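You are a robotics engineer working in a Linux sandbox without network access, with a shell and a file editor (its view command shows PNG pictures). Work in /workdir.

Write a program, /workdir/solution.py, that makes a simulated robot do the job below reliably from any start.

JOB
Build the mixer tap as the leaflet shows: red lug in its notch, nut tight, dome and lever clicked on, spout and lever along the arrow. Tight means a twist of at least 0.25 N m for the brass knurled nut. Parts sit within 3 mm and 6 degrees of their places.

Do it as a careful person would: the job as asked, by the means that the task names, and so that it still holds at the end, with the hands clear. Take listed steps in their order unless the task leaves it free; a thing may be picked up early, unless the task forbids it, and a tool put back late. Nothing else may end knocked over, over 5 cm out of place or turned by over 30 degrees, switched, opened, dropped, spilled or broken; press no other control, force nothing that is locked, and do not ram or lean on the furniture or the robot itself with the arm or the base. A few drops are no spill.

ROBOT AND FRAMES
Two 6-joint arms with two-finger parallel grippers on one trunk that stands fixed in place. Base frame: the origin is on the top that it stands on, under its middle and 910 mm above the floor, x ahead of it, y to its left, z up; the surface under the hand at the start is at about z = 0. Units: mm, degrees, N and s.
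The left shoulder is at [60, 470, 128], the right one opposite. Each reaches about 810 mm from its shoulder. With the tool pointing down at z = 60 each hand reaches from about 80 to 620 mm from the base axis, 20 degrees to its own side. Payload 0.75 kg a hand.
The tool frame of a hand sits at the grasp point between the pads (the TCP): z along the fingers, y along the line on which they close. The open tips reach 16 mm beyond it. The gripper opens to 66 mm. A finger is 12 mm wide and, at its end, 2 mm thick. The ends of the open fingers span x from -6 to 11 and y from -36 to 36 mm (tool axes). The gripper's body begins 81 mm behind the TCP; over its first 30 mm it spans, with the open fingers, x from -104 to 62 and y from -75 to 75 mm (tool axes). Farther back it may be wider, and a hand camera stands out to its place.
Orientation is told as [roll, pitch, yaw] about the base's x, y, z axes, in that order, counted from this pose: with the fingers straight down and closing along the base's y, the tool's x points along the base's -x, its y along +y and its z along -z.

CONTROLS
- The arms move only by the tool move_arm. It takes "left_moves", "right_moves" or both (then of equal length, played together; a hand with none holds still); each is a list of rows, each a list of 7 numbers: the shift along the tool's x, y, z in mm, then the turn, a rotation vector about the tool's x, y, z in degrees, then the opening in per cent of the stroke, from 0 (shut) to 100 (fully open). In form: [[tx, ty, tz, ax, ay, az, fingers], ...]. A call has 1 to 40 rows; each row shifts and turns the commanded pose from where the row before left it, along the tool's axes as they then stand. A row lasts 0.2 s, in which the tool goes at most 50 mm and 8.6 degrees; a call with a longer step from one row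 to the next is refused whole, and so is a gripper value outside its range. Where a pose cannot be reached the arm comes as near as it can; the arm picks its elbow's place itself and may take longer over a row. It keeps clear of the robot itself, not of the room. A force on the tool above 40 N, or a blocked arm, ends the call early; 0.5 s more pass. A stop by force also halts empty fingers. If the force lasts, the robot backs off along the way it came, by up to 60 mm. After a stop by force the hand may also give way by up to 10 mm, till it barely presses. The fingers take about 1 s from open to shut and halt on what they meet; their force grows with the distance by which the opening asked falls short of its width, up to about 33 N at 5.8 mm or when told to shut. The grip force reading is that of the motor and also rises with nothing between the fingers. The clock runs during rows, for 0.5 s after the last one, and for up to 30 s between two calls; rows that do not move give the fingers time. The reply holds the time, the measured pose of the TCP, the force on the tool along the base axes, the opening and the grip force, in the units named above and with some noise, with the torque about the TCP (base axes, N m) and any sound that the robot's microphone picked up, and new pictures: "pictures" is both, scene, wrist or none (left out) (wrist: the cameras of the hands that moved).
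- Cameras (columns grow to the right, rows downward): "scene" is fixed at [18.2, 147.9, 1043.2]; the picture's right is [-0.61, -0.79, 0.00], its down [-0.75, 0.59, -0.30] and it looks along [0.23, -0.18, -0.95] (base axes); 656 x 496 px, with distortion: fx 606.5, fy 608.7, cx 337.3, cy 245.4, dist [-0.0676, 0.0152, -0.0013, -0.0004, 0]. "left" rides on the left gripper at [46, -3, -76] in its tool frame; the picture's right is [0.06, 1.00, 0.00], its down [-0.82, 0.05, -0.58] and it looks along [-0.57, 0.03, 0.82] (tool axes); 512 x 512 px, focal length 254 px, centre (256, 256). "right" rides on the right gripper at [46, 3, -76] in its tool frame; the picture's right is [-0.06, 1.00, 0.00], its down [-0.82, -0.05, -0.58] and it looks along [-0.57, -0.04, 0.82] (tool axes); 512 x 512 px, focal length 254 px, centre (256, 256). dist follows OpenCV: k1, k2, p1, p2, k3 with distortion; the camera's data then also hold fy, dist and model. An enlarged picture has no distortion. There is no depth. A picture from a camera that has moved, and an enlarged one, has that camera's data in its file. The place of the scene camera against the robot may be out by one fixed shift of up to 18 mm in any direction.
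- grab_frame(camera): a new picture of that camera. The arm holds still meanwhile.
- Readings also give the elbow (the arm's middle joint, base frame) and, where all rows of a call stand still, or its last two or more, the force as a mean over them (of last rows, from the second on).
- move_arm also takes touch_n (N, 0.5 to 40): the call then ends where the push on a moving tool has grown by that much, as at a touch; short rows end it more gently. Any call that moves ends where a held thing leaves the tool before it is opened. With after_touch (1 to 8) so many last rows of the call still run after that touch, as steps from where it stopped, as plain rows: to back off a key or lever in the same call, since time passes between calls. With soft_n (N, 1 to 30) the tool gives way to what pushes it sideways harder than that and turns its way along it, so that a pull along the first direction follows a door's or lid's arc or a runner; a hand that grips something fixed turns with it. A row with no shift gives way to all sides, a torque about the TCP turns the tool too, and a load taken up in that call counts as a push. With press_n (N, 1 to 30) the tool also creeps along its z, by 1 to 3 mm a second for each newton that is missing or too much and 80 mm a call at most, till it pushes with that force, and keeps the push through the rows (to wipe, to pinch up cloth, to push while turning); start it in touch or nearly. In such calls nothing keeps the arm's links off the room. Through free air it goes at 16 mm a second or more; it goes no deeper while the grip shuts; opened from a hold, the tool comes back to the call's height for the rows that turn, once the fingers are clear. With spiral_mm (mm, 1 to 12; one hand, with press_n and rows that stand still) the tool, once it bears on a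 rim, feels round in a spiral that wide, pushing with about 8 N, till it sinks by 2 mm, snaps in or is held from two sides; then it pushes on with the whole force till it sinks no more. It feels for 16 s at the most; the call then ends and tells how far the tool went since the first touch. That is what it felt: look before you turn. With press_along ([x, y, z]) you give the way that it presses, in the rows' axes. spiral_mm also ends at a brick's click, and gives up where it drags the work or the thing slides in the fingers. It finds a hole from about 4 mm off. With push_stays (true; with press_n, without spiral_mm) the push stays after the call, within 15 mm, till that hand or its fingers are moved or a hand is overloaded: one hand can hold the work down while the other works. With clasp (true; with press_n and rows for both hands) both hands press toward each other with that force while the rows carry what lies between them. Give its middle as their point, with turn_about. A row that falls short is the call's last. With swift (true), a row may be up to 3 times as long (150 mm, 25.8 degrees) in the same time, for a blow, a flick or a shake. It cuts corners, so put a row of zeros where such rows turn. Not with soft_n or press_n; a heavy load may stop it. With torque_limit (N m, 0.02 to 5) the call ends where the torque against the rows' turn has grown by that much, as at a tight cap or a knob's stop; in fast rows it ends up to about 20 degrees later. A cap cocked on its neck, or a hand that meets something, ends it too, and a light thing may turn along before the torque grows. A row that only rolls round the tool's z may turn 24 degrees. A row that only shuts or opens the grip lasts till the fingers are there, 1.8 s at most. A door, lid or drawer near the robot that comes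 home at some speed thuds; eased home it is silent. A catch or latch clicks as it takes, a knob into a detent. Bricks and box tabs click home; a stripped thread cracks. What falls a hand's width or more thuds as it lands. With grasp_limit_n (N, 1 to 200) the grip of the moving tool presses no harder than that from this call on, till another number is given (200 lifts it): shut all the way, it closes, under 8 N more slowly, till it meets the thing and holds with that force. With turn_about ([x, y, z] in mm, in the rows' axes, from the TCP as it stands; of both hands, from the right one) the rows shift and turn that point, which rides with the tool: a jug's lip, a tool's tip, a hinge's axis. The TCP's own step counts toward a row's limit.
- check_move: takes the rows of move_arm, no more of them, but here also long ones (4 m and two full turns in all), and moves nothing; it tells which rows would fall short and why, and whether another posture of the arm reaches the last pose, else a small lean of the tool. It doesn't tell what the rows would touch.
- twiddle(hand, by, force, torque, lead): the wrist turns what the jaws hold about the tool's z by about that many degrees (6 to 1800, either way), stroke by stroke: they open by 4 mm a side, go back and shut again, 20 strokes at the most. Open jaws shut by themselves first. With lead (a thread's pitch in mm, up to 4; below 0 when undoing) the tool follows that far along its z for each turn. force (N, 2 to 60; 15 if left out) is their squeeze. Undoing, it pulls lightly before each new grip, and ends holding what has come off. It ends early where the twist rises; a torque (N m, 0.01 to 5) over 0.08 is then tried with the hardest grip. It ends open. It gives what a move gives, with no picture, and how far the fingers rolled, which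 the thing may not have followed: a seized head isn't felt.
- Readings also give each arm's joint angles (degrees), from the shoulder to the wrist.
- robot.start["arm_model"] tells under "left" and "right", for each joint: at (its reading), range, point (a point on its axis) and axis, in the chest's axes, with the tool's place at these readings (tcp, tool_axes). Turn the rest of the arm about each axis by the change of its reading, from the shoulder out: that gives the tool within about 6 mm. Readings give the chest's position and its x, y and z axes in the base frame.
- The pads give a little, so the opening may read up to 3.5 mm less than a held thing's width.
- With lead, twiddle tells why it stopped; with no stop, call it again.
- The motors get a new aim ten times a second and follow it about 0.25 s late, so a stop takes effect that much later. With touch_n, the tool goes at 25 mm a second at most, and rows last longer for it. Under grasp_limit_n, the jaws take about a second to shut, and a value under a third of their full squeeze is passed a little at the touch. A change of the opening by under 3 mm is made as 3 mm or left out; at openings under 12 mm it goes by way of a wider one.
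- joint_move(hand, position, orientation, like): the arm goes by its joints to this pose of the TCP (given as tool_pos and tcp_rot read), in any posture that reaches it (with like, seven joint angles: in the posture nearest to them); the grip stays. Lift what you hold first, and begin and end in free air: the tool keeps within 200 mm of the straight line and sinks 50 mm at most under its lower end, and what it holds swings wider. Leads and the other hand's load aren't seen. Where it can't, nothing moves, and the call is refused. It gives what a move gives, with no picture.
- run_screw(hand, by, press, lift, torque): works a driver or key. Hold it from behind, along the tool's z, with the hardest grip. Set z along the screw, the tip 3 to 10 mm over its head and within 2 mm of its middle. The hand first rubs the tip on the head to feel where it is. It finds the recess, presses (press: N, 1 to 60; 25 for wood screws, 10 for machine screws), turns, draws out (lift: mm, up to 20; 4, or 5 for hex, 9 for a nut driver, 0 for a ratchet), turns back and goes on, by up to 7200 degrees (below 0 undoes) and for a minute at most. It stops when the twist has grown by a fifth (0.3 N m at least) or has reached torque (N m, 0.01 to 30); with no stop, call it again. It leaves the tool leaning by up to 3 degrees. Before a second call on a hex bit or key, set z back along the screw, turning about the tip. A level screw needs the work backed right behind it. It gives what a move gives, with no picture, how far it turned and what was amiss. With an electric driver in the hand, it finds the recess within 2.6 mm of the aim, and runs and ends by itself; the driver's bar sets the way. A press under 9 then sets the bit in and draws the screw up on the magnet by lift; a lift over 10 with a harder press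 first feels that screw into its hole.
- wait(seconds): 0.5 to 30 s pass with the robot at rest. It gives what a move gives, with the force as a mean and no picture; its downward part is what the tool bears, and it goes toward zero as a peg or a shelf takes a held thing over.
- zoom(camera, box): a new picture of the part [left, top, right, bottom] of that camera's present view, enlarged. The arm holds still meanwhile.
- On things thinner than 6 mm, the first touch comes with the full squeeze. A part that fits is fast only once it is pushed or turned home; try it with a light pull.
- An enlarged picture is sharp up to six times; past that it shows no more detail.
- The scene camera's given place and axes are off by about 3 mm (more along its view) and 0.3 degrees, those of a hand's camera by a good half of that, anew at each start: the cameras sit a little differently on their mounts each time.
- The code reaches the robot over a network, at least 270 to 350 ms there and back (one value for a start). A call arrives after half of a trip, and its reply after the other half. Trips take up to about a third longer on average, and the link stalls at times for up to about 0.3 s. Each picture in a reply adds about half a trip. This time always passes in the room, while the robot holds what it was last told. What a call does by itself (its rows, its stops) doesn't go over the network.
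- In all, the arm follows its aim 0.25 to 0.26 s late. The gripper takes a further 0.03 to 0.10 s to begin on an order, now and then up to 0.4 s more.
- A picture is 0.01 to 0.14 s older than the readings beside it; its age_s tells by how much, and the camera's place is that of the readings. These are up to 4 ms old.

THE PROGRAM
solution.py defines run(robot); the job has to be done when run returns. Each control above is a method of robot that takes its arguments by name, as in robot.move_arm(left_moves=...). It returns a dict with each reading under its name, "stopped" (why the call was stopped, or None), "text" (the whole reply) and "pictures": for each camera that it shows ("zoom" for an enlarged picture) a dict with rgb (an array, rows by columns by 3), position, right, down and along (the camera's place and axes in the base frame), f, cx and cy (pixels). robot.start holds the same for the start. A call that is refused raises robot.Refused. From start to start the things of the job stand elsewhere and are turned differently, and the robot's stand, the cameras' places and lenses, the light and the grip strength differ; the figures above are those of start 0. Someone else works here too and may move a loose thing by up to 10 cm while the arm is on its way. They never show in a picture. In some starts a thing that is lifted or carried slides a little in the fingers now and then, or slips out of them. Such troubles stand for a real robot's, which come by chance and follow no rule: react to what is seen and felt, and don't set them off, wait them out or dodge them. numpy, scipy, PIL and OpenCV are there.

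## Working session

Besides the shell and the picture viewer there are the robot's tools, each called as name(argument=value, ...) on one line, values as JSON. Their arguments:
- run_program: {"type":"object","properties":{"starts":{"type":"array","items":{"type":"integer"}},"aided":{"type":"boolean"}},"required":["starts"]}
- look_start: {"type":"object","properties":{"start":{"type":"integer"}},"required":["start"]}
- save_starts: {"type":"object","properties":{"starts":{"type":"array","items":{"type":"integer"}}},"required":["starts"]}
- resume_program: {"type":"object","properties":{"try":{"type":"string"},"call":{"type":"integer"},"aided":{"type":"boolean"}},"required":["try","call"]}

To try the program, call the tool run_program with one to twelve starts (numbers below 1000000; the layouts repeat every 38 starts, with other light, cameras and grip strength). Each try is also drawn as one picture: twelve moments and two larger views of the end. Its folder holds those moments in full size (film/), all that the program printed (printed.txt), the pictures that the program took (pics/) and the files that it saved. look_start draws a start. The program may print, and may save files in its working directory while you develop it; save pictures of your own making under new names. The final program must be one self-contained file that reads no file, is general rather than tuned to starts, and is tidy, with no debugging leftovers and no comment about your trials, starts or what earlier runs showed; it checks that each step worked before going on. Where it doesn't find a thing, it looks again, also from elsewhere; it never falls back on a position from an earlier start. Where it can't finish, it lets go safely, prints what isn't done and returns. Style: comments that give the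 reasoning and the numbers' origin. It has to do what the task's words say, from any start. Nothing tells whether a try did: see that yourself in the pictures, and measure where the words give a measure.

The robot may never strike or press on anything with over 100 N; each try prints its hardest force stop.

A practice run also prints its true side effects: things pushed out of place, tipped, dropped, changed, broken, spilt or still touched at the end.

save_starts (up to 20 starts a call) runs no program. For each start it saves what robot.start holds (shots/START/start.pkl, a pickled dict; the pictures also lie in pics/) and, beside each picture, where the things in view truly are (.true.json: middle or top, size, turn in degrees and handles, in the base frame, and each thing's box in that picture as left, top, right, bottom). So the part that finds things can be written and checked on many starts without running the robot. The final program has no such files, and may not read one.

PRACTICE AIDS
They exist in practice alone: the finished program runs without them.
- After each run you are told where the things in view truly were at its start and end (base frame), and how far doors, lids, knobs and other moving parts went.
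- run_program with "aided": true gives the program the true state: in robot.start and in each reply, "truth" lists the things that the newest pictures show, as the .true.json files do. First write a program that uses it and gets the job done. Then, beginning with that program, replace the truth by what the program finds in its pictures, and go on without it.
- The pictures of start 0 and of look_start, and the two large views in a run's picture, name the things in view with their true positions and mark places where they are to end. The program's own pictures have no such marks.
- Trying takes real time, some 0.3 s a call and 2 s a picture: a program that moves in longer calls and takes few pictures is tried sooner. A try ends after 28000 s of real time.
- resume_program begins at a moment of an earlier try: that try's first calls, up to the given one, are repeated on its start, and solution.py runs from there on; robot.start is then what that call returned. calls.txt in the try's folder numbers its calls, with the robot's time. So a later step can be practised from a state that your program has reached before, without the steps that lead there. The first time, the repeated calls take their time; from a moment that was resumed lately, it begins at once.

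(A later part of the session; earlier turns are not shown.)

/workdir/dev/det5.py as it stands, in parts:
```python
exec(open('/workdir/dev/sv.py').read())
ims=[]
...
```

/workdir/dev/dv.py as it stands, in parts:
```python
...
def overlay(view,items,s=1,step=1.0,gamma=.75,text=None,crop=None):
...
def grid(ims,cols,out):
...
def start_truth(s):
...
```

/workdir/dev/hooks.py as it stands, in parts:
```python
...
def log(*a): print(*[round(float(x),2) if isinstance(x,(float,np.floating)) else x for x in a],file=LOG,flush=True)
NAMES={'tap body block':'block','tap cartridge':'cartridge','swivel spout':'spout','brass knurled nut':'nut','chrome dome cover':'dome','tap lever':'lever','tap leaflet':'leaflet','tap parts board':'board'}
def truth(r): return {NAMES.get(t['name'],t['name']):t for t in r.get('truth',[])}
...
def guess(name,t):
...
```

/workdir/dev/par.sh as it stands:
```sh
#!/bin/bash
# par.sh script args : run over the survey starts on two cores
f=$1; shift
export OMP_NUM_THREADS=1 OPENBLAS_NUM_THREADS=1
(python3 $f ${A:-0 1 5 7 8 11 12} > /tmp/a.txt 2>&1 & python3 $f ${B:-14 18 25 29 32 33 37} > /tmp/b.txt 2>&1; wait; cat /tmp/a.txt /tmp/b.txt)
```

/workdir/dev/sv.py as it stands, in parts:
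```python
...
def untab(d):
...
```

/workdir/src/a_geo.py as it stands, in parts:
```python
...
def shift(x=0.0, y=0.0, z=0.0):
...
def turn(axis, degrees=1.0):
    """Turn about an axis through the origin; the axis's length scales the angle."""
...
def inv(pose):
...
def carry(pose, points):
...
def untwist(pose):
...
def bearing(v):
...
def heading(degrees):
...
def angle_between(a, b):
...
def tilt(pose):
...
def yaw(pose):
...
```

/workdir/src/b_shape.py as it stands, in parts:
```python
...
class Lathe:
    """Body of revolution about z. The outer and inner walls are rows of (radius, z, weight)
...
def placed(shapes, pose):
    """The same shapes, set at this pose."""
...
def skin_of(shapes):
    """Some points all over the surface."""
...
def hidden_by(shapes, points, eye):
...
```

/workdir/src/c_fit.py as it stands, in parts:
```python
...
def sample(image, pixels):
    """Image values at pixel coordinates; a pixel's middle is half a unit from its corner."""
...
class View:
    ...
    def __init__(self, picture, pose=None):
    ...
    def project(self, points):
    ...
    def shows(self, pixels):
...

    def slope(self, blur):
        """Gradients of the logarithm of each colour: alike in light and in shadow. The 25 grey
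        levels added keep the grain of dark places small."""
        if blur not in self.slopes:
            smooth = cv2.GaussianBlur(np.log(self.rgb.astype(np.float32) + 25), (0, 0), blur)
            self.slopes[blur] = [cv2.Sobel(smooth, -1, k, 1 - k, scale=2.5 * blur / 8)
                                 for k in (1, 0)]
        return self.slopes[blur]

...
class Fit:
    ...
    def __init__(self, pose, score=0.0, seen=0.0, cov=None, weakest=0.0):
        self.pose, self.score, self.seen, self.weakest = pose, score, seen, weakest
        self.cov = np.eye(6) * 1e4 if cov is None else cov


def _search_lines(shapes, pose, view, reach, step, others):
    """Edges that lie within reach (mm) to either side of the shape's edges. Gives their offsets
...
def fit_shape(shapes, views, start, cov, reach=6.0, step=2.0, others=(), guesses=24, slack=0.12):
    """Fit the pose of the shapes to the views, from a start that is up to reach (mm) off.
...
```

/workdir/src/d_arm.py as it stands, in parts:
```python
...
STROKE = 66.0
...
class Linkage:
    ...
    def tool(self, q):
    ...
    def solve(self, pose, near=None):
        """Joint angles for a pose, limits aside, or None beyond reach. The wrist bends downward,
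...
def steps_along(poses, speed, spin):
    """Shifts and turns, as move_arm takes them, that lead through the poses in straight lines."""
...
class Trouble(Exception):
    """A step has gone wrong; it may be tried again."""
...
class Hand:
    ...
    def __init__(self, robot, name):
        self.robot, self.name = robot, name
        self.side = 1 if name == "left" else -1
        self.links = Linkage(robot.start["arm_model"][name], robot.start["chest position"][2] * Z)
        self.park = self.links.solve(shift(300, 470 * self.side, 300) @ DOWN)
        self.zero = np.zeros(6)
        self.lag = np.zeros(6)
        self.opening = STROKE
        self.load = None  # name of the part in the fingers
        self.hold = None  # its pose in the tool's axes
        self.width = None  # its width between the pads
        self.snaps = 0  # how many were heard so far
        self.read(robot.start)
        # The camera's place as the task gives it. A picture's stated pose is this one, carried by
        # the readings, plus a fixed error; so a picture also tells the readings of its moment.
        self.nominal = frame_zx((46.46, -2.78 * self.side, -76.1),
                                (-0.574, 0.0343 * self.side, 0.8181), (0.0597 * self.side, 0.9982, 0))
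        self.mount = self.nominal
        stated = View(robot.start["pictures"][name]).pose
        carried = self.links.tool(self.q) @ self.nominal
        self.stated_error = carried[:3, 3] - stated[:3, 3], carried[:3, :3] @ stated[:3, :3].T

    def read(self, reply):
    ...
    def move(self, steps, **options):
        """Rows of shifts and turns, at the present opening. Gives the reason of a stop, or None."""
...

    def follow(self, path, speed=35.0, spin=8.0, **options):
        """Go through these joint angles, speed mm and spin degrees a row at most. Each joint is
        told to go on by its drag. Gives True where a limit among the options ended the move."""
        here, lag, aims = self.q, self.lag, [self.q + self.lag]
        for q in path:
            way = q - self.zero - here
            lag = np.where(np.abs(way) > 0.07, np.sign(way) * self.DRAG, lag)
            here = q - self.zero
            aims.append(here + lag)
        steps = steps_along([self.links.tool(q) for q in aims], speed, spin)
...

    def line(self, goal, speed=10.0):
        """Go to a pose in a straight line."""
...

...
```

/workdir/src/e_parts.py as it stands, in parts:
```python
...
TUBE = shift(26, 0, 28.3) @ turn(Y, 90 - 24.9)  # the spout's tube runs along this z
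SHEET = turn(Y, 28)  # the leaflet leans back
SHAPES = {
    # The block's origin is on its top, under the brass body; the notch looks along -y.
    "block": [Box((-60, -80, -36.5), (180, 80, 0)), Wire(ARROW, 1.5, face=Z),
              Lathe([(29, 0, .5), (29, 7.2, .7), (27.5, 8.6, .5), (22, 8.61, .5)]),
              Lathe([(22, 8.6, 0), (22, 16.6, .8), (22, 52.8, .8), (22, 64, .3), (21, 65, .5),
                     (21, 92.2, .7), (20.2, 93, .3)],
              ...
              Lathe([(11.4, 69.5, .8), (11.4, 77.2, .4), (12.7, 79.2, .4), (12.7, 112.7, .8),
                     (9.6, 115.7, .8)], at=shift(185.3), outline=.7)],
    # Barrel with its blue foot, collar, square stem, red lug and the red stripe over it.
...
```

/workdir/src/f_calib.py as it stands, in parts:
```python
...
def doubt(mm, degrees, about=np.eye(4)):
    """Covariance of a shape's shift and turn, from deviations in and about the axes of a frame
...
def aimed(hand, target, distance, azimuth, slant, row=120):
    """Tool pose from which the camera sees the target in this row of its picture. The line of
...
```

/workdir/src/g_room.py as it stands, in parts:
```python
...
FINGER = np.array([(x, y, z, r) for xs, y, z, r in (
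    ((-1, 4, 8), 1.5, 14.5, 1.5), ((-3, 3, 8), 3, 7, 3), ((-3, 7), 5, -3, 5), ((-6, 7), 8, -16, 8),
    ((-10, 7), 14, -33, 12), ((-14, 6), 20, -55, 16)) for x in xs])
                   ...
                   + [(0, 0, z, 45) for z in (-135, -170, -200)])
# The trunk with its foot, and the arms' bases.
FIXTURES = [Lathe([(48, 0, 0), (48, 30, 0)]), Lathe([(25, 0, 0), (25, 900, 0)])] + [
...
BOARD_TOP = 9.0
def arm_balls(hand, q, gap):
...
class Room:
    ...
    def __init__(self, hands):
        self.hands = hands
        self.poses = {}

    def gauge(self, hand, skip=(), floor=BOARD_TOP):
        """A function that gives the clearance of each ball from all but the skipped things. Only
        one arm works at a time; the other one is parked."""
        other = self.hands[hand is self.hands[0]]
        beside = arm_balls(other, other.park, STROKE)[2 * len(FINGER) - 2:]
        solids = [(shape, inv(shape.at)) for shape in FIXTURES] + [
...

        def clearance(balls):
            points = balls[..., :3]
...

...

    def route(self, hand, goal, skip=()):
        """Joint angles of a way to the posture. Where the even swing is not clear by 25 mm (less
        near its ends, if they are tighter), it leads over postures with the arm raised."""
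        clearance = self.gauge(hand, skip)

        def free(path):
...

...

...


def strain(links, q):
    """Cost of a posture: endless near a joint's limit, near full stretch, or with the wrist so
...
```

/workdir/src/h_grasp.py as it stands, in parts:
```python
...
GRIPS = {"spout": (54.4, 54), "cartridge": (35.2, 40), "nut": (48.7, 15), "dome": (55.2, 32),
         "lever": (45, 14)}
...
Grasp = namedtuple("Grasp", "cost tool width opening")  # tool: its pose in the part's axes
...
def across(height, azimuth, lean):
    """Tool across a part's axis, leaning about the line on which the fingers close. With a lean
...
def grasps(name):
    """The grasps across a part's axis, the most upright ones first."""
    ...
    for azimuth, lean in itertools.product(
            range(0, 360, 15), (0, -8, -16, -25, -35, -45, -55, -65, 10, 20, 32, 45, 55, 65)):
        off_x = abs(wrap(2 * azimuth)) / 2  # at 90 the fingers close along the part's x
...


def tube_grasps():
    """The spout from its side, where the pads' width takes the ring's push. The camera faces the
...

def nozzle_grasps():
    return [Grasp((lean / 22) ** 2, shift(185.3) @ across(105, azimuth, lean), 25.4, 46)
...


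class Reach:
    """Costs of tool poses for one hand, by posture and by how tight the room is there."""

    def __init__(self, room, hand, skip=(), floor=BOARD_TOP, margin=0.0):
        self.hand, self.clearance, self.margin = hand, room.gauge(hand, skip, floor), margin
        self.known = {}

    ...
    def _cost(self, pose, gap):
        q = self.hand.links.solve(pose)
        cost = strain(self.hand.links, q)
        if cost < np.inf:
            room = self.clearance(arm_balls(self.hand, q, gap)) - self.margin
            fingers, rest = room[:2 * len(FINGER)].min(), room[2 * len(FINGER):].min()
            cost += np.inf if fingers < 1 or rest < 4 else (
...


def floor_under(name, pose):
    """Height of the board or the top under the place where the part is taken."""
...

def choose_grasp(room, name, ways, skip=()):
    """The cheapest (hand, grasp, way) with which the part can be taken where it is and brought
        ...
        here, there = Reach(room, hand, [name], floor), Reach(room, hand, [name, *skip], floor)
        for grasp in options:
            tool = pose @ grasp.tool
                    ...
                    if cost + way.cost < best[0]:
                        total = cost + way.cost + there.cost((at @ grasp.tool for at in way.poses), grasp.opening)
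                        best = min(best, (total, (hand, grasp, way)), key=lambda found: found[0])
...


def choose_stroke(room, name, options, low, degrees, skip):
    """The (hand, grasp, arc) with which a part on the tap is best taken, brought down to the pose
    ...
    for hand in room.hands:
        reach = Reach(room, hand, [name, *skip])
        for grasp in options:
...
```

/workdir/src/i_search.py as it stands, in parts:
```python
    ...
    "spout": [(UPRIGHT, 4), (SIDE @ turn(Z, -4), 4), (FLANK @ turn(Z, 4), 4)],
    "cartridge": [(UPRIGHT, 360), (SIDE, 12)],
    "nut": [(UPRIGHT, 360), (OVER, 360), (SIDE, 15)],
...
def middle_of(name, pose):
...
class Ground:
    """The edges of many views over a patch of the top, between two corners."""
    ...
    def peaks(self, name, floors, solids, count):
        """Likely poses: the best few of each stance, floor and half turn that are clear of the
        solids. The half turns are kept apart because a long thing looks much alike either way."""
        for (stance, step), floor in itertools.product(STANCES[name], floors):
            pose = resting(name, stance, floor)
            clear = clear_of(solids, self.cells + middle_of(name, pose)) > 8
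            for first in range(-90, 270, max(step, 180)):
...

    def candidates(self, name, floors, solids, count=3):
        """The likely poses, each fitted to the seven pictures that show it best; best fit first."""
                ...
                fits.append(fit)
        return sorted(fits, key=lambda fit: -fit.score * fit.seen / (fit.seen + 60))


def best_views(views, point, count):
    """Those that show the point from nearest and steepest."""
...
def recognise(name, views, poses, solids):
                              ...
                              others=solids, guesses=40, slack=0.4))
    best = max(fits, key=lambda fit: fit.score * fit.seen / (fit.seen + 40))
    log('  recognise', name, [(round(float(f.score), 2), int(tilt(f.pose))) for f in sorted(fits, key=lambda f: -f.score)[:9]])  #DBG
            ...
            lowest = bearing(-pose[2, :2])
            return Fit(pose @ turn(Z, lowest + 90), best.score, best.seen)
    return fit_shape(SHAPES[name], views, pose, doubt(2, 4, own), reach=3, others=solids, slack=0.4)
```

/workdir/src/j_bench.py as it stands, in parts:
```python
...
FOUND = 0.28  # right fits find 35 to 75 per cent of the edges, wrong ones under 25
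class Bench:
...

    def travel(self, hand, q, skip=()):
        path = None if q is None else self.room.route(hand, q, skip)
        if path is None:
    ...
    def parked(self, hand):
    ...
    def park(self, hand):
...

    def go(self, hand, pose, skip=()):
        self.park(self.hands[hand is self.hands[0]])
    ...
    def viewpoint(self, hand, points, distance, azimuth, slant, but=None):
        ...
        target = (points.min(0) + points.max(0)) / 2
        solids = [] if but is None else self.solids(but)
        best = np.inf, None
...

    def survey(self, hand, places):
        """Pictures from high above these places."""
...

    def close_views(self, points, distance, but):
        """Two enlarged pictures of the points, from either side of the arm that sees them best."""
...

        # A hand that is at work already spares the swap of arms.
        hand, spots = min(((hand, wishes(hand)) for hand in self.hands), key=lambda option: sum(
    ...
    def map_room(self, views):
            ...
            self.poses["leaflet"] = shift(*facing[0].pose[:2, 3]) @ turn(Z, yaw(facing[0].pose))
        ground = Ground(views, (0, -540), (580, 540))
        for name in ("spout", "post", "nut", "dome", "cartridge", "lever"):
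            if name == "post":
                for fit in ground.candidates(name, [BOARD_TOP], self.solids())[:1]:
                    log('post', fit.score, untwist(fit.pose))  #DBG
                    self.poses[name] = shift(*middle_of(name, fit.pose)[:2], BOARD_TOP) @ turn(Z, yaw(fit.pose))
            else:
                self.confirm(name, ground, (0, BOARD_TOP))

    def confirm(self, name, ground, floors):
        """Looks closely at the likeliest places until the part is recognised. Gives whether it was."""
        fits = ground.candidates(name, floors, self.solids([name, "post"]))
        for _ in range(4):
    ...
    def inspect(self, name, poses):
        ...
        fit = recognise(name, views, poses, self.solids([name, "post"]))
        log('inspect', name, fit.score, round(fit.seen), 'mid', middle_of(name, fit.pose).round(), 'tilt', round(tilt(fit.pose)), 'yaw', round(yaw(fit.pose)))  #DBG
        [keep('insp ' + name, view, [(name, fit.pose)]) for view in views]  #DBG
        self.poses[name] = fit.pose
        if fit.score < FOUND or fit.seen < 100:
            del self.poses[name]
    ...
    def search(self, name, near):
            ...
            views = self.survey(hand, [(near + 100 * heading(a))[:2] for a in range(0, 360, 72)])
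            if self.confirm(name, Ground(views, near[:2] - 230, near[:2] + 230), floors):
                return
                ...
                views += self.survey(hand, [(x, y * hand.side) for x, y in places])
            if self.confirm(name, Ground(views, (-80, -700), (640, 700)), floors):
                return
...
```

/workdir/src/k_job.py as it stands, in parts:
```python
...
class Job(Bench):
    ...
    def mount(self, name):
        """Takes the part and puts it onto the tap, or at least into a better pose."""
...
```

```bash
cd /workdir; cat > dev/ed.py <<'E'
def sub(f,a,b,n=1):
    f='/workdir/src/'+f if '/' not in f else f
    s=open(f).read();assert s.count(a)>=1,(f,a)
    assert n==0 or s.count(a)==1,('many',f,a)
    open(f,'w').write(s.replace(a,b))
def between(f,a,b,new):
    f='/workdir/src/'+f if '/' not in f else f
    s=open(f).read();i=s.index(a);j=s.index(b,i) if b else len(s);open(f,'w').write(s[:i]+new+s[j:])
E
python3 - <<'E'
exec(open('/workdir/dev/ed.py').read())
# --- arm: barred poses, optional drag
sub('d_arm.py','''        self.snaps = 0  # how many were heard so far
''','''        self.snaps = 0  # how many were heard so far
        self.barred = []  # poses from which the robot has kept this arm, to spare itself
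''')
between('d_arm.py','    def follow(self','    def line(self','''    def follow(self, path, speed=35.0, spin=8.0, drag=DRAG, **options):
        """Go through these joint angles, speed mm and spin degrees a row at most. Each joint is
        told to go on by its drag. Gives True where a limit among the options ended the move."""
        here, lag, aims = self.q, self.lag, [self.q + self.lag]
        for q in path:
            way = q - self.zero - here
            lag = np.where(np.abs(way) > 0.07, np.sign(way) * drag, lag)
            here = q - self.zero
            aims.append(here + lag)
        steps = steps_along([self.links.tool(q) for q in aims], speed, spin)
        stopped = self.move(steps + [np.zeros(6)], **options)
        if stopped and not (options and "grew" in stopped):
            raise Trouble(stopped)
        if not stopped:
            self.lag = np.clip(aims[-1] - self.q, -self.DRAG, self.DRAG)
        goal = self.links.tool(path[-1])
        if "out of reach" in self.reply["text"] and np.linalg.norm(untwist(inv(goal) @ self.pose)) > 6:
            self.barred.append(goal)
            raise Trouble("the robot keeps its arm from going there")
        return bool(stopped)

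''')
# --- room
between('g_room.py','# The trunk with its foot','BOARD_TOP','''# The trunk with its foot, and the arms' bases, as wide as the robot itself keeps its arms off them.
FIXTURES = [Lathe([(54, 0, 0), (54, 55, 0)]), Lathe([(25, 0, 0), (25, 900, 0)])] + [
    Lathe([(radius, 0, 0), (radius, top, 0)], at=shift(60, y))
    for y in (470, -470) for radius, top in ((110, 70), (75, 170))]
''')
between('g_room.py','    def gauge(self','        def clearance(balls)','''    def gauge(self, hand, skip=(), floor=BOARD_TOP, at_tap=False):
        """A function that gives the clearance of each ball from all but the skipped things, and
        with at_tap, but for what stands on the tap's axis. Only one arm works at a time; the other
        one is parked."""
        other = self.hands[hand is self.hands[0]]
        beside = arm_balls(other, other.park, STROKE)[2 * len(FINGER) - 2:]
        shapes = self.solids([*skip, hand.load])
        if at_tap:
            shapes = [shape for shape in shapes if np.linalg.norm(
                carry(inv(self.poses["block"]), skin_of([shape]))[:, :2], axis=1).max() > 40]
        solids = [(shape, inv(shape.at)) for shape in shapes]

''')
sub('g_room.py','''        self.poses = {}

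''','''        self.poses = {}

    def solids(self, but=()):
        return FIXTURES + [shape for name, pose in self.poses.items() if name not in but
                           for shape in placed(SHAPES[name], pose) if not isinstance(shape, Wire)]

''')
sub('g_room.py','def route(self, hand, goal, skip=()):','def route(self, hand, goal):')
sub('g_room.py','clearance = self.gauge(hand, skip)','clearance = self.gauge(hand)')
# --- grasp
sub('h_grasp.py','(0, -8, -16, -25, -35, -45, -55, -65, 10, 20, 32, 45, 55, 65))','''
            (0, -8, -16, -25, -35, -45, -55, -65, -78, -90, 10, 20, 32, 45, 55, 65, 78, 90))''')
sub('h_grasp.py','''itertools.product(
            range(0, 360, 15), 
''','''itertools.product(range(0, 360, 15), (
''')
sub('h_grasp.py','''            (0, -8, -16, -25, -35, -45, -55, -65, -78''','''            0, -8, -16, -25, -35, -45, -55, -65, -78''')
between('h_grasp.py','def nozzle_grasps','class Reach','''def swivel_grasps():
    """The spout from above, by its tube; the farther out, the finer it can be set."""
    return [Grasp((lean / 22) ** 2 + (150 - out) / 60, shift(*carry(TUBE, out * Z)) @ across(0, azimuth, lean), 19.4, 42)
            for out in (140, 110, 80, 50) for lean in (0, -12, -25, 15) for azimuth in (0, 180)]


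''')
sub('h_grasp.py','''    def __init__(self, room, hand, skip=(), floor=BOARD_TOP, margin=0.0):
        self.hand, self.clearance, self.margin = hand, room.gauge(hand, skip, floor), margin''','''    def __init__(self, room, hand, skip=(), floor=BOARD_TOP, at_tap=False, margin=0.0):
        self.hand, self.clearance, self.margin = hand, room.gauge(hand, skip, floor, at_tap), margin''')
sub('h_grasp.py','''        cost = strain(self.hand.links, q)
''','''        cost = strain(self.hand.links, q)
        if any(np.linalg.norm(untwist(inv(barred) @ pose) * [1, 1, 1, 2, 2, 1]) < 30 for barred in self.hand.barred):
            cost = np.inf
''')
between('h_grasp.py','def choose_grasp','        for grasp in options:','''def choose_grasp(room, name, ways, at_tap):
    """The cheapest (hand, grasp, way) with which the part can be taken where it is and brought
    along one of the ways, or None."""
    pose, best = room.poses[name], (np.inf, None)
    floor = floor_under(name, pose)
    options = grasps(name) + (tube_grasps() if name == "spout" else [])
    on_tap = np.hypot(*(inv(room.poses["block"]) @ pose)[:2, 3]) < 25
    for hand in room.hands:
        here, there = Reach(room, hand, [name], floor, on_tap), Reach(room, hand, [name], floor, at_tap)
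''')
sub('h_grasp.py','there.cost((at @ grasp.tool for at in way.poses), grasp.opening)','there.cost(at @ grasp.tool for at in way.poses)')
sub('h_grasp.py','def choose_stroke(room, name, options, low, degrees, skip):','def choose_stroke(room, name, options, low, degrees):')
sub('h_grasp.py','Reach(room, hand, [name, *skip])','Reach(room, hand, [name], at_tap=True)')
# --- search
sub('i_search.py','return sorted(fits, key=lambda fit: -fit.score * fit.seen / (fit.seen + 60))','return sorted(fits, key=lambda fit: -fit.merit)')
sub('i_search.py','best = max(fits, key=lambda fit: fit.score * fit.seen / (fit.seen + 40))','best = max(fits, key=lambda fit: fit.merit)')
sub('i_search.py','best.score, best.seen)','best.score, best.seen, weakest=best.weakest)')
sub('c_fit.py','''        self.cov = np.eye(6) * 1e4 if cov is None else cov
''','''        self.cov = np.eye(6) * 1e4 if cov is None else cov
        # For ranking: a blade laid along some straight edge lacks its hub, a scrap in view says little.
        self.merit = np.sqrt(score * weakest) * seen / (seen + 60)
''')
# --- bench
f='j_bench.py'
sub(f,'''    def travel(self, hand, q, skip=()):
        path = None if q is None else self.room.route(hand, q, skip)''','''    def travel(self, hand, q):
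        path = None if q is None else self.room.route(hand, q)''')
between(f,'    def go(self','    def survey','''    def go(self, hand, pose):
        self.park(self.hands[hand is self.hands[0]])
        self.travel(hand, None if pose is None else hand.links.solve(pose))

    def viewpoint(self, hand, points, distance, azimuth, slant, solids=(), taken=None):
        """Cost and pose of the best view near the wished one. The solids should not hide the
        points, and the line of sight should be 35 degrees from that of a pose already taken."""
        reach = Reach(self.room, hand, margin=20)
        target = (points.min(0) + points.max(0)) / 2
        best = np.inf, None
        for wish, turned, slanted, farther in sorted(
                ((turned / 40) ** 2 + ((slanted - slant) / 15) ** 2 + farther / 40, turned, slanted, farther)
                for turned in range(-160, 181, 20) for slanted in range(0, 57, 8) for farther in (0, 50, 110)):
            if wish > min(best[0], 30):
                break
            pose = aimed(hand, target, distance + farther, azimuth + turned, slanted)
            cost = wish + reach.cost([pose])
            if cost < best[0]:
                eye = carry(pose, hand.mount[:3, 3])
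                cost += 12 * hidden_by(solids, points, eye).mean()
                if taken is not None:
                    cost += max(35 - angle_between(eye - target, carry(taken, hand.mount[:3, 3]) - target), 0) / 2
                best = min(best, (cost, pose), key=lambda found: found[0])
        return best

''')
between(f,'    def close_views','        # A hand that is at work','''    def close_views(self, points, distance, but, slant=24):
        """Two enlarged pictures of the points, from either side of the arm that sees them best.
        but names the things that the points belong to."""
        def wishes(hand):
            outward, solids = bearing(points.mean(0) - hand.links.shoulder), self.room.solids(but)
            first = self.viewpoint(hand, points, distance, outward - 45, slant, solids)
            return first, self.viewpoint(hand, points, distance, outward + 45, slant, solids, first[1])

''')
sub(f,'self.solids(','self.room.solids(',0)
between(f,'        for name in ("spout", "post"','    def confirm','''        for name in ("spout", "post", "nut", "dome", "cartridge", "lever"):
            if name == "post" and "spout" in self.poses and tilt(self.poses["spout"]) < 15:
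                self.poses[name] = self.poses["spout"] @ shift(NOZZLE)  # it bears the nozzle
            else:
                self.confirm(name, ground, (0, BOARD_TOP))

''')
sub(f,'''        if fit.score < FOUND or fit.seen < 100:''','''        if (fit.weakest if name == "lever" else fit.score) < FOUND or fit.seen < 100:''')
sub(f,"log('inspect', name, fit.score,","log('inspect', name, fit.score, fit.weakest,")
sub('e_parts.py','at=shift(185.3)','at=shift(NOZZLE)')
sub('e_parts.py','SHEET = turn','NOZZLE = 185.3  # from the ring\'s axis\nSHEET = turn')
E
cat > dev/det6.py <<'E'
exec(open('/workdir/dev/sv.py').read())
def sol(n,P): return [x for x in placed(SHAPES[n],P) if not isinstance(x,Wire)]
NAMES={'tap body block':'block','tap cartridge':'cartridge','swivel spout':'spout','brass knurled nut':'nut','chrome dome cover':'dome','tap lever':'lever','tap leaflet':'leaflet','tap parts board':'board'}
for s in sys.argv[1:]:
    if '_' in s:
        D,B,_=pickle.load(open(f'/workdir/runs/{s}/survey2.pkl','rb'));V=[untab(d) for d in D];T={NAMES.get(k,k):v for k,v in start_truth(int(s.split('start')[1])).items()}
    else: V,B,T=survey(int(s))
    t0=time.time();G=Ground(V,(0,-540),(580,540))
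    off=B[:2,3]+60*B[:2,0]-np.array(T['block']['centre'][:2])
    out=[];others=FIXTURES+sol('block',B)
    L=[f for f in Ground(V,(300,-450),(800,450)).candidates("leaflet",[5],FIXTURES,5) if f.pose[0,0]>0]
    others+=sol('leaflet',shift(*L[0].pose[:2,3])@turn(Z,yaw(L[0].pose)))
    for name in ('spout','post','nut','dome','cartridge','lever'):
        C=G.candidates(name,(0,9),others)
        if name=='post':
            b=T['board'];c=np.array(b['centre'][:2])+off+carry(turn(Z,b['yaw']),(205,105,0))[:2]
        elif name not in T: continue
        else: c=np.array(T[name]['centre'][:2])+off
        d=[np.linalg.norm(middle_of(name,f.pose)[:2]-c) for f in C]
        hit=[(i,int(tilt(f.pose)),round(float(f.merit),2)) for i,f in enumerate(C) if d[i]<(40 if name=='post' else 25)]
        wrong=[round(float(f.merit),2) for i,f in enumerate(C) if d[i]>=(40 if name=='post' else 25)]
        out.append(f"{name[:3]} t{T.get(name,{}).get('tilt')} {hit[:1]} w{wrong[:1]}")
        if hit and name!='post': others=others+sol(name,C[hit[0][0]].pose)
    print(s,round(time.time()-t0),re.sub(r"[\[\](),]",'',' | '.join(out)),flush=True)
E
A="0 1 5 7 8 11 12 019_start0 019_start25" B="14 18 25 29 32 33 37 018_start13 019_start5" dev/par.sh dev/det6.py
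```

```text
0 41 spo t90 0 93 0.37 w0.16 | pos tNone 0 2 0.28 w0.24 | nut t0 0 0 0.53 w0.37 | dom t0 0 176 0.44 w0.33 | car t0 0 0 0.29 w0.15 | lev t0 0 0 0.31 w0.3
1 43 spo t90 0 93 0.38 w0.16 | pos tNone 2 12 0.22 w0.24 | nut t12 0 16 0.37 w0.32 | dom t13 0 167 0.42 w0.23 | car t0 0 0 0.18 w0.14 | lev t0 1 160 0.3 w0.36
5 40 spo t90 0 102 0.3 w0.16 | pos tNone  w0.31 | nut t21 0 20 0.43 w0.4 | dom t0 0 1 0.45 w0.27 | car t90 0 88 0.22 w0.17 | lev t0 0 113 0.31 w0.29
7 42 spo t90 0 89 0.27 w0.11 | pos tNone 1 8 0.22 w0.22 | nut t0 0 177 0.41 w0.26 | dom t0 0 178 0.38 w0.25 | car t90 0 86 0.28 w0.16 | lev t0 0 169 0.34 w0.22
8 41 spo t86 0 85 0.43 w0.17 | pos tNone  w0.3 | nut t0 0 2 0.55 w0.39 | dom t0 0 3 0.54 w0.27 | car t0 1 0 0.22 w0.23 | lev t30 0 32 0.45 w0.41
11 41 spo t90 0 91 0.23 w0.13 | pos tNone 4 11 0.24 w0.27 | nut t0 0 175 0.53 w0.31 | dom t0 0 1 0.52 w0.3 | car t90 0 87 0.25 w0.19 | lev t0 0 175 0.33 w0.32
12 43 spo t90 0 89 0.44 w0.15 | pos tNone 2 7 0.3 w0.36 | nut t0 0 1 0.47 w0.33 | dom t0 0 2 0.45 w0.35 | car t90 0 88 0.34 w0.18 | lev t0 0 1 0.37 w0.35
019_start0 44 spo t90 0 93 0.37 w0.14 | pos tNone 4 7 0.24 w0.25 | nut t0 0 179 0.37 w0.33 | dom t0 0 2 0.39 w0.29 | car t0 0 1 0.26 w0.2 | lev t0 2 96 0.17 w0.29
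019_start25 48 spo t0 0 0 0.38 w0.2 | pos tNone 3 1 0.26 w0.28 | nut t13 0 14 0.43 w0.3 | dom t0 0 0 0.4 w0.25 | car t0 0 7 0.19 w0.17 | lev t33 2 163 0.25 w0.3
14 41 spo t90 0 92 0.38 w0.16 | pos tNone 2 1 0.22 w0.22 | nut t0 0 2 0.49 w0.32 | dom t11 0 10 0.37 w0.2 | car t0 1 0 0.18 w0.19 | lev t0 2 5 0.32 w0.36
18 41 spo t90 0 92 0.43 w0.14 | pos tNone  w0.28 | nut t15 0 17 0.5 w0.38 | dom t0 0 0 0.48 w0.29 | car t0 0 1 0.22 w0.13 | lev t34 1 175 0.34 w0.4
25 41 spo t0 0 1 0.31 w0.13 | pos tNone  w0.26 | nut t13 0 162 0.45 w0.35 | dom t0 0 2 0.37 w0.24 | car t0 0 1 0.17 w0.13 | lev t33 4 33 0.21 w0.26
29 41 spo t90 0 89 0.39 w0.15 | pos tNone  w0.31 | nut t0 0 178 0.37 w0.32 | dom t0 0 0 0.4 w0.26 | car t90 0 87 0.23 w0.15 | lev t0 7 3 0.2 w0.32
32 42 spo t90 0 94 0.27 w0.2 | pos tNone 6 9 0.22 w0.26 | nut t0 0 2 0.32 w0.28 | dom t0 1 3 0.38 w0.42 | car t90 0 88 0.35 w0.15 | lev t0 2 162 0.2 w0.22
33 41 spo t90 0 91 0.43 w0.22 | pos tNone 0 5 0.29 w0.27 | nut t0 0 177 0.5 w0.32 | dom t0 0 0 0.48 w0.29 | car t0 0 1 0.28 w0.15 | lev t20 1 19 0.3 w0.36
37 44 spo t90 0 90 0.27 w0.12 | pos tNone 8 7 0.25 w0.28 | nut t0 0 1 0.48 w0.36 | dom t0 0 0 0.5 w0.21 | car t0 2 0 0.16 w0.19 | lev t0 2 9 0.32 w0.32
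018_start13 44 spo t0 0 0 0.45 w0.19 | pos tNone  w0.31 | nut t0 0 3 0.42 w0.29 | dom t0 0 174 0.37 w0.3 | car t0 0 2 0.23 w0.12 | lev t0 1 2 0.23 w0.25
019_start5 44 spo t90 0 89 0.33 w0.14 | pos tNone 4 8 0.26 w0.33 | nut t21 0 22 0.53 w0.33 | dom t0 0 0 0.53 w0.33 | car t90 0 86 0.27 w0.17 | lev t0 0 2 0.39 w0.33
```

```bash
cd /workdir; cat > dev/det7.py <<'E'
exec(open('/workdir/dev/det6.py').read().split('for s in sys')[0])
CORE=np.array([(x,0,19.6+(x-22)*.214) for x in range(30,95,9)]+[(x,y,18) for x,y in((0,0),(11,11),(11,-11),(-11,11),(-11,-11))])
def grey(views,pose):
    pts=carry(pose,CORE);mid=pts.mean(0);out=[]
    ring=np.array([[*(mid+70*heading(a))[:2],5] for a in range(0,360,15)])
    for v in views:
        def ch(p):
            u=v.project(p);c=np.log(sample(v.rgb,u[None])[0]+12.);return np.where(v.shows(u),c[:,0]-c[:,2],np.nan)
        out.append(np.nanmedian(ch(ring))-ch(pts))
    g=np.clip(np.array(out)/.25,0,1)
    return np.nanmean(g[:,:8]),np.nanmean(g[:,8:])
import warnings;warnings.simplefilter('ignore')
for s in sys.argv[1:]:
    if '_' in s:
        D,B,_=pickle.load(open(f'/workdir/runs/{s}/survey2.pkl','rb'));V=[untab(d) for d in D];T={NAMES.get(k,k):v for k,v in start_truth(int(s.split('start')[1])).items()}
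    else: V,B,T=survey(int(s))
    G=Ground(V,(0,-540),(580,540))
    off=B[:2,3]+60*B[:2,0]-np.array(T['block']['centre'][:2])
    others=FIXTURES+sol('block',B)
    for name in ('spout','nut','dome'):
        c=np.array(T[name]['centre'][:2])+off
        for p in G.peaks(name,(9,),others,3):
            if np.linalg.norm(middle_of(name,p)[:2]-c)<20: others=others+sol(name,p);break
    name='lever';C=G.candidates(name,(0,9),others);c=np.array(T[name]['centre'][:2])+off
    o=[]
    for f in C[:9]:
        m=middle_of(name,f.pose);g=grey(best_views(V,m,7),f.pose)
        o.append(('*' if np.linalg.norm(m[:2]-c)<25 else '')+'%d:%d/%d'%(f.merit*100,100*np.nan_to_num(g[0]),100*np.nan_to_num(g[1])))
    print(s,' '.join(o),flush=True)
E
A="0 1 5 7 8 11 12 019_start0 019_start25" B="14 18 25 29 32 33 37 018_start13 019_start5" dev/par.sh dev/det7.py
```

```text
0 *30:91/78 *30:91/78 *30:91/79 *29:91/79 *28:92/66 19:55/79 17:56/78 *16:65/66 *15:90/83
1 *30:31/35 *30:38/49 29:29/2 27:55/48 25:23/5 *24:58/55 23:32/0 *21:68/70 *19:13/58
5 32:63/40 30:63/47 *30:90/92 30:52/57 29:48/58 *28:99/95 27:48/57 27:57/57 27:55/50
7 *34:42/67 *27:88/70 *26:47/68 *26:98/74 *25:98/93 *25:98/93 *24:92/64 24:54/1 23:73/92
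8 *45:30/62 39:69/70 39:33/64 *39:47/54 *38:48/54 35:77/48 29:57/15 *28:8/48 *26:31/58
11 *32:59/52 *30:88/63 *26:88/78 *26:87/77 24:28/39 *18:33/61 *18:32/62 *16:47/81 *15:45/74
12 *37:88/73 *36:88/73 *36:85/65 *34:87/76 *33:87/76 33:22/29 32:22/28 *27:55/71 *26:55/70
019_start0 33:51/40 32:48/43 *17:87/66 *14:14/19 *14:94/81 *14:92/82 14:10/13 13:6/13 *13:77/64
019_start25 30:57/51 26:12/8 *25:25/69 23:46/76 *23:38/77 *22:23/71 *22:44/68 20:25/11 *20:81/73
14 *32:67/53 31:11/39 *27:69/46 *25:66/53 24:26/17 *23:36/56 19:93/27 17:13/21 17:47/85
18 37:76/69 *34:73/66 *34:93/65 20:0/5 20:88/97 20:1/62 19:0/4 19:88/96 17:6/9
25 24:11/47 23:5/7 22:42/43 22:12/7 *21:44/75 *19:51/57 *19:6/69 *18:13/76 *18:46/69
29 34:77/76 33:79/78 33:76/74 *20:98/74 18:0/80 17:72/67 *16:63/74 13:90/98 *13:26/57
32 27:78/25 26:77/24 *19:18/61 18:8/0 17:58/17 17:3/1 13:1/1 13:66/82 *12:26/72
33 *29:84/70 *27:91/70 *26:89/73 *26:91/70 *25:91/68 19:91/47 19:46/81 19:18/50 18:31/78
37 *31:39/78 *30:39/78 30:83/88 *25:2/33 *24:14/39 24:20/55 23:19/51 23:24/57 *18:28/69
018_start13 45:57/18 23:55/46 *22:81/74 *20:83/76 19:57/12 *19:33/59 19:56/7 19:35/33 17:0/55
019_start5 *38:99/92 *36:67/76 *35:99/91 35:45/53 35:54/60 32:55/24 *31:92/80 29:63/28 *23:63/79
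```

```bash
cd /workdir; cat > dev/det8.py <<'E'
exec(open('/workdir/dev/det6.py').read().split('for s in sys')[0])
ims=[]
for s in sys.argv[1:]:
    if '_' in s:
        D,B,_=pickle.load(open(f'/workdir/runs/{s}/survey2.pkl','rb'));V=[untab(d) for d in D];T={NAMES.get(k,k):v for k,v in start_truth(int(s.split('start')[1])).items()}
    else: V,B,T=survey(int(s))
    G=Ground(V,(0,-540),(580,540))
    off=B[:2,3]+60*B[:2,0]-np.array(T['block']['centre'][:2])
    others=FIXTURES+sol('block',B)
    for name in ('spout','nut','dome'):
        c=np.array(T[name]['centre'][:2])+off
        for f in G.candidates(name,(9,),others,2):
            if np.linalg.norm(middle_of(name,f.pose)[:2]-c)<20: others=others+sol(name,f.pose);break
    name='lever';C=G.candidates(name,(0,9),others);c=np.array(T[name]['centre'][:2])+off
    d=[np.linalg.norm(middle_of(name,f.pose)[:2]-c) for f in C]
    for f in ([f for f,x in zip(C,d) if x>25][:1]+[f for f,x in zip(C,d) if x<25][:1]):
        m=middle_of(name,f.pose);vs=best_views(V,m,7)
        for v in vs[:3]: ims.append(overlay(v,[(SHAPES[name],f.pose)],3,2,text='%s %.2f n%d %d'%(s,f.merit,len(vs),f.seen),crop=260))
grid(ims,6,'p')
E
python3 dev/det8.py 019_start5 29 019_start0 32 8
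```

```text
(no output)
```

View /workdir/v/p.png

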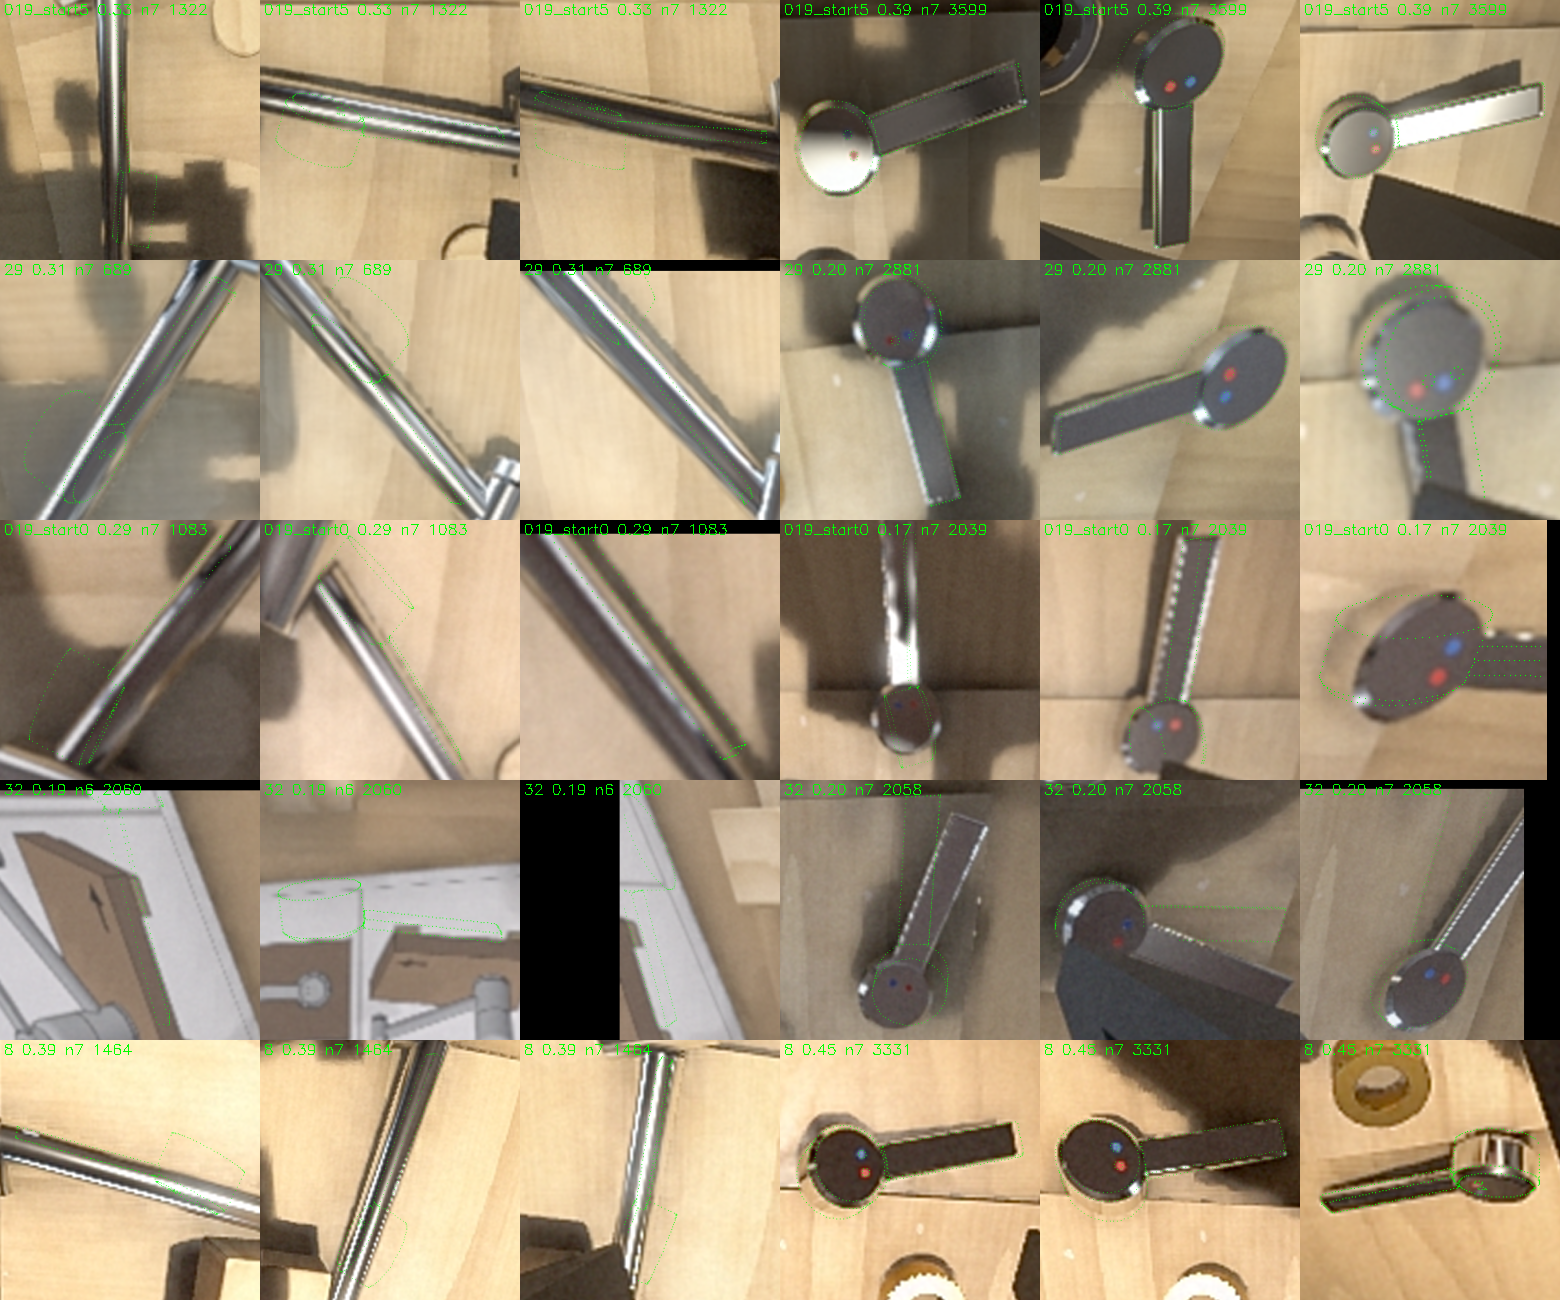

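```bash
cd /workdir; python3 - <<'E'
exec(open('/workdir/dev/ed.py').read())
sub('c_fit.py','''    def slope(self, blur):''','''    def without(self, shapes):
        """The same picture with these placed shapes masked, 4 mm generous."""
        view = copy.copy(self)
        view.free = self.free.copy()
        for shape in shapes:
            points = (skin_of([shape])[:, None] + 4 * np.vstack([np.eye(3), -np.eye(3)])).reshape(-1, 3)
            if carry(inv(self.pose), points)[:, 2].min() > 20:
                cv2.fillConvexPoly(view.free, cv2.convexHull(self.project(points).astype(np.int32)), 0)
        return view

    def slope(self, blur):''')
f='j_bench.py'
sub(f,'''        ground = Ground(views, (0, -540), (580, 540))
''','')
sub(f,'self.confirm(name, ground, (0, BOARD_TOP))','self.confirm(name, views, (0, -540), (580, 540), (0, BOARD_TOP))')
sub(f,'''    def confirm(self, name, ground, floors):
        """Looks closely at the likeliest places until the part is recognised. Gives whether it was."""
        fits = ground.candidates(''','''    def confirm(self, name, views, low, high, floors):
        """Looks closely at the likeliest places between two corners until the part is recognised.
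        Gives whether it was."""
        known = [shape for other in GRIPS if other != name and other in self.poses
                 for shape in placed(SHAPES[other], self.poses[other])]
        ground = Ground([view.without(known) for view in views], low, high)
        fits = ground.candidates(''')
sub(f,'Ground(views, near[:2] - 230, near[:2] + 230), floors','views, near[:2] - 230, near[:2] + 230, floors')
sub(f,'Ground(views, (-80, -700), (640, 700)), floors','views, (-80, -700), (640, 700), floors')
sub('/workdir/dev/det6.py',"        C=G.candidates(name,(0,9),others)","        C=Ground([v.without(K) for v in V],(0,-540),(580,540)).candidates(name,(0,9),others)")
sub('/workdir/dev/det6.py',"out=[];others","K=[];out=[];others")
sub('/workdir/dev/det6.py',"others=others+sol(name,C[hit[0][0]].pose)","others=others+sol(name,C[hit[0][0]].pose);K+=sol(name,C[hit[0][0]].pose)")
E
A="0 1 5 7 8 11 12 019_start0 019_start25" B="14 18 25 29 32 33 37 018_start13 019_start5" dev/par.sh dev/det6.py | sed -E 's/spo[^|]*\|//'
```

```text
0 51  pos tNone 0 8 0.24 w0.24 | nut t0 0 0 0.53 w0.37 | dom t0 0 176 0.44 w0.33 | car t0 0 0 0.29 w0.15 | lev t0 0 0 0.31 w0.18
1 52  pos tNone 2 12 0.22 w0.24 | nut t12 0 16 0.37 w0.32 | dom t13 0 167 0.42 w0.24 | car t0 0 0 0.18 w0.14 | lev t0 0 160 0.3 w0.28
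5 51  pos tNone  w0.31 | nut t21 0 20 0.43 w0.4 | dom t0 0 1 0.45 w0.27 | car t90 1 88 0.22 w0.27 | lev t0 0 163 0.35 w0.32
7 53  pos tNone 6 3 0.13 w0.22 | nut t0 0 177 0.41 w0.26 | dom t0 0 178 0.37 w0.25 | car t90 0 86 0.28 w0.16 | lev t0 0 169 0.35 w0.22
8 57  pos tNone  w0.3 | nut t0 0 2 0.55 w0.39 | dom t0 0 3 0.54 w0.27 | car t0 1 0 0.22 w0.23 | lev t30 0 32 0.45 w0.32
11 56  pos tNone 0 7 0.3 w0.27 | nut t0 0 175 0.53 w0.31 | dom t0 0 1 0.52 w0.34 | car t90 0 87 0.25 w0.19 | lev t0 0 175 0.33 w0.16
12 57  pos tNone 6 9 0.26 w0.36 | nut t0 0 1 0.47 w0.33 | dom t0 0 2 0.45 w0.35 | car t90 0 88 0.34 w0.18 | lev t0 0 1 0.37 w0.25
019_start0 55  pos tNone 4 7 0.24 w0.25 | nut t0 0 179 0.37 w0.33 | dom t0 0 2 0.38 w0.2 | car t0 0 1 0.26 w0.19 | lev t0 0 171 0.27 w0.15
019_start25 67  pos tNone  w0.28 | nut t13 0 14 0.43 w0.3 | dom t0 0 0 0.4 w0.25 | car t0 0 7 0.19 w0.17 | lev t33 0 163 0.25 w0.25
14 49  pos tNone 2 1 0.22 w0.22 | nut t0 0 2 0.49 w0.32 | dom t11 0 10 0.37 w0.2 | car t0 2 0 0.18 w0.19 | lev t0 2 172 0.34 w0.39
18 51  pos tNone  w0.28 | nut t15 0 17 0.5 w0.38 | dom t0 0 0 0.48 w0.23 | car t0 0 1 0.22 w0.13 | lev t34 0 175 0.34 w0.22
25 53  pos tNone  w0.25 | nut t13 0 162 0.45 w0.35 | dom t0 0 8 0.37 w0.2 | car t0 0 1 0.17 w0.14 | lev t33 1 144 0.23 w0.25
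29 55  pos tNone  w0.31 | nut t0 0 178 0.37 w0.32 | dom t0 0 0 0.4 w0.26 | car t90 0 87 0.23 w0.15 | lev t0 0 161 0.26 w0.24
32 57  pos tNone 6 9 0.22 w0.26 | nut t0 0 2 0.32 w0.28 | dom t0 1 3 0.38 w0.42 | car t90 0 88 0.35 w0.15 | lev t0 2 167 0.2 w0.22
33 54  pos tNone 0 5 0.29 w0.27 | nut t0 0 177 0.5 w0.32 | dom t0 0 0 0.48 w0.29 | car t0 0 1 0.28 w0.15 | lev t20 2 20 0.3 w0.4
37 55  pos tNone 8 7 0.25 w0.28 | nut t0 0 1 0.48 w0.36 | dom t0 0 0 0.5 w0.21 | car t0 0 0 0.16 w0.15 | lev t0 0 9 0.32 w0.23
018_start13 53  pos tNone  w0.31 | nut t0 0 3 0.42 w0.29 | dom t0 0 174 0.37 w0.3 | car t0 0 2 0.23 w0.12 | lev t0 0 174 0.31 w0.19
019_start5 53  pos tNone 4 8 0.26 w0.33 | nut t21 0 22 0.53 w0.34 | dom t0 0 0 0.53 w0.33 | car t90 0 86 0.27 w0.17 | lev t0 0 3 0.39 w0.25
```

```bash
cd /workdir; cat > dev/det9.py <<'E'
exec(open('/workdir/dev/det6.py').read().split('for s in sys')[0])
import os;os.chdir('/tmp');exec(open('/workdir/dev/hooks.py').read())
ims=[]
for s in sys.argv[1:]:
    if '_' in s:
        D,B,_=pickle.load(open(f'/workdir/runs/{s}/survey2.pkl','rb'));V=[untab(d) for d in D];T={NAMES.get(k,k):v for k,v in start_truth(int(s.split('start')[1])).items()}
    else: V,B,T=survey(int(s))
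    off=B[:2,3]+60*B[:2,0]-np.array(T['block']['centre'][:2])
    others=FIXTURES+sol('block',B);K=[]
    L=[f for f in Ground(V,(300,-450),(800,450)).candidates("leaflet",[5],FIXTURES,5) if f.pose[0,0]>0]
    others+=sol('leaflet',shift(*L[0].pose[:2,3])@turn(Z,yaw(L[0].pose)))
    for name in ('spout','nut','dome','cartridge','lever'):
        if name in T:
            P=max((fit_shape(SHAPES[name],best_views(V,P[:3,3],5),shift(*off)@P,doubt(4,5),reach=9,slack=1.1) for P in guess(name,T[name])),key=lambda f:f.merit).pose
            K+=sol(name,P)
    C=Ground([v.without(K) for v in V],(0,-540),(580,540)).candidates('post',(9,),others+K,8)
    b=T['board'];c=np.array(b['centre'][:2])+off+carry(turn(Z,b['yaw']),(205,105,0))[:2]
    d=[np.linalg.norm(middle_of(name,f.pose)[:2]-c) for f in C]
    d=[np.linalg.norm(f.pose[:2,3]-c) for f in C]
    print(s,[('*' if x<40 else '')+'%d@%d,%d'%(f.merit*100,*f.pose[:2,3]) for f,x in zip(C[:6],d)],flush=True)
    for f in ([f for f,x in zip(C,d) if x>40][:1]+[f for f,x in zip(C,d) if x<40][:1]):
        vs=best_views(V,f.pose[:3,3]+35*Z,7)
        for v in vs[:3]: ims.append(overlay(v,[(SHAPES['post'],f.pose)],3,2,text='%s %.2f n%d %d'%(s,f.merit,len(vs),f.seen),crop=260))
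grid(ims[:30],6,'p'+sys.argv[1])
E
A="0 1 5 7 8 11 12 019_start0" B="14 18 29 32 33 37 019_start5" dev/par.sh dev/det9.py
```

```text
0 ['*24@391,-210', '*24@391,-210', '22@534,-188', '22@534,-188', '10@366,-264', '10@366,-264']
1 ['*22@408,-196', '*22@408,-196', '*17@411,-233', '*17@411,-233', '12@423,288', '12@423,288']
5 ['*26@404,-189', '*25@404,-187', '*21@406,-224', '*21@406,-224', '20@504,-312', '20@504,-312']
7 ['*21@407,-198', '*21@407,-198', '18@227,-202', '17@227,-202', '*13@411,-241', '*13@411,-241']
8 ['*29@355,-239', '*29@355,-239', '*18@338,-270', '*18@338,-270', '15@558,-261', '15@558,-261']
11 ['*30@384,-221', '*30@384,-221', '15@541,-103', '14@541,-103', '8@452,191', '8@154,388']
12 ['29@515,-179', '28@515,-178', '*25@327,-207', '*25@328,-208', '*15@337,-245', '*15@337,-245']
019_start0 ['*23@394,-209', '*23@394,-209', '19@527,-99', '19@528,-100', '*15@396,-240', '*15@397,-243']
14 ['*24@390,-182', '*23@390,-182', '*21@394,-225', '*21@394,-225', '16@500,-144', '16@500,-144']
18 ['28@533,-236', '28@533,-236', '*24@350,-231', '*24@350,-231', '12@160,392', '11@160,392']
29 ['30@548,-193', '30@547,-193', '*28@407,-217', '*28@407,-217', '20@525,-193', '19@529,-192']
32 ['26@554,-164', '24@557,-163', '*21@388,-221', '*21@388,-221', '20@559,-288', '20@559,-288']
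33 ['*28@390,-202', '*28@391,-203', '21@168,-179', '21@168,-179', '18@508,-165', '17@507,-166']
37 ['27@524,-151', '27@524,-151', '*25@388,-242', '*24@388,-242', '15@170,-391', '15@169,-390']
019_start5 ['32@528,-192', '31@528,-191', '*26@398,-195', '25@489,-314', '25@489,-315', '*25@401,-225']
```

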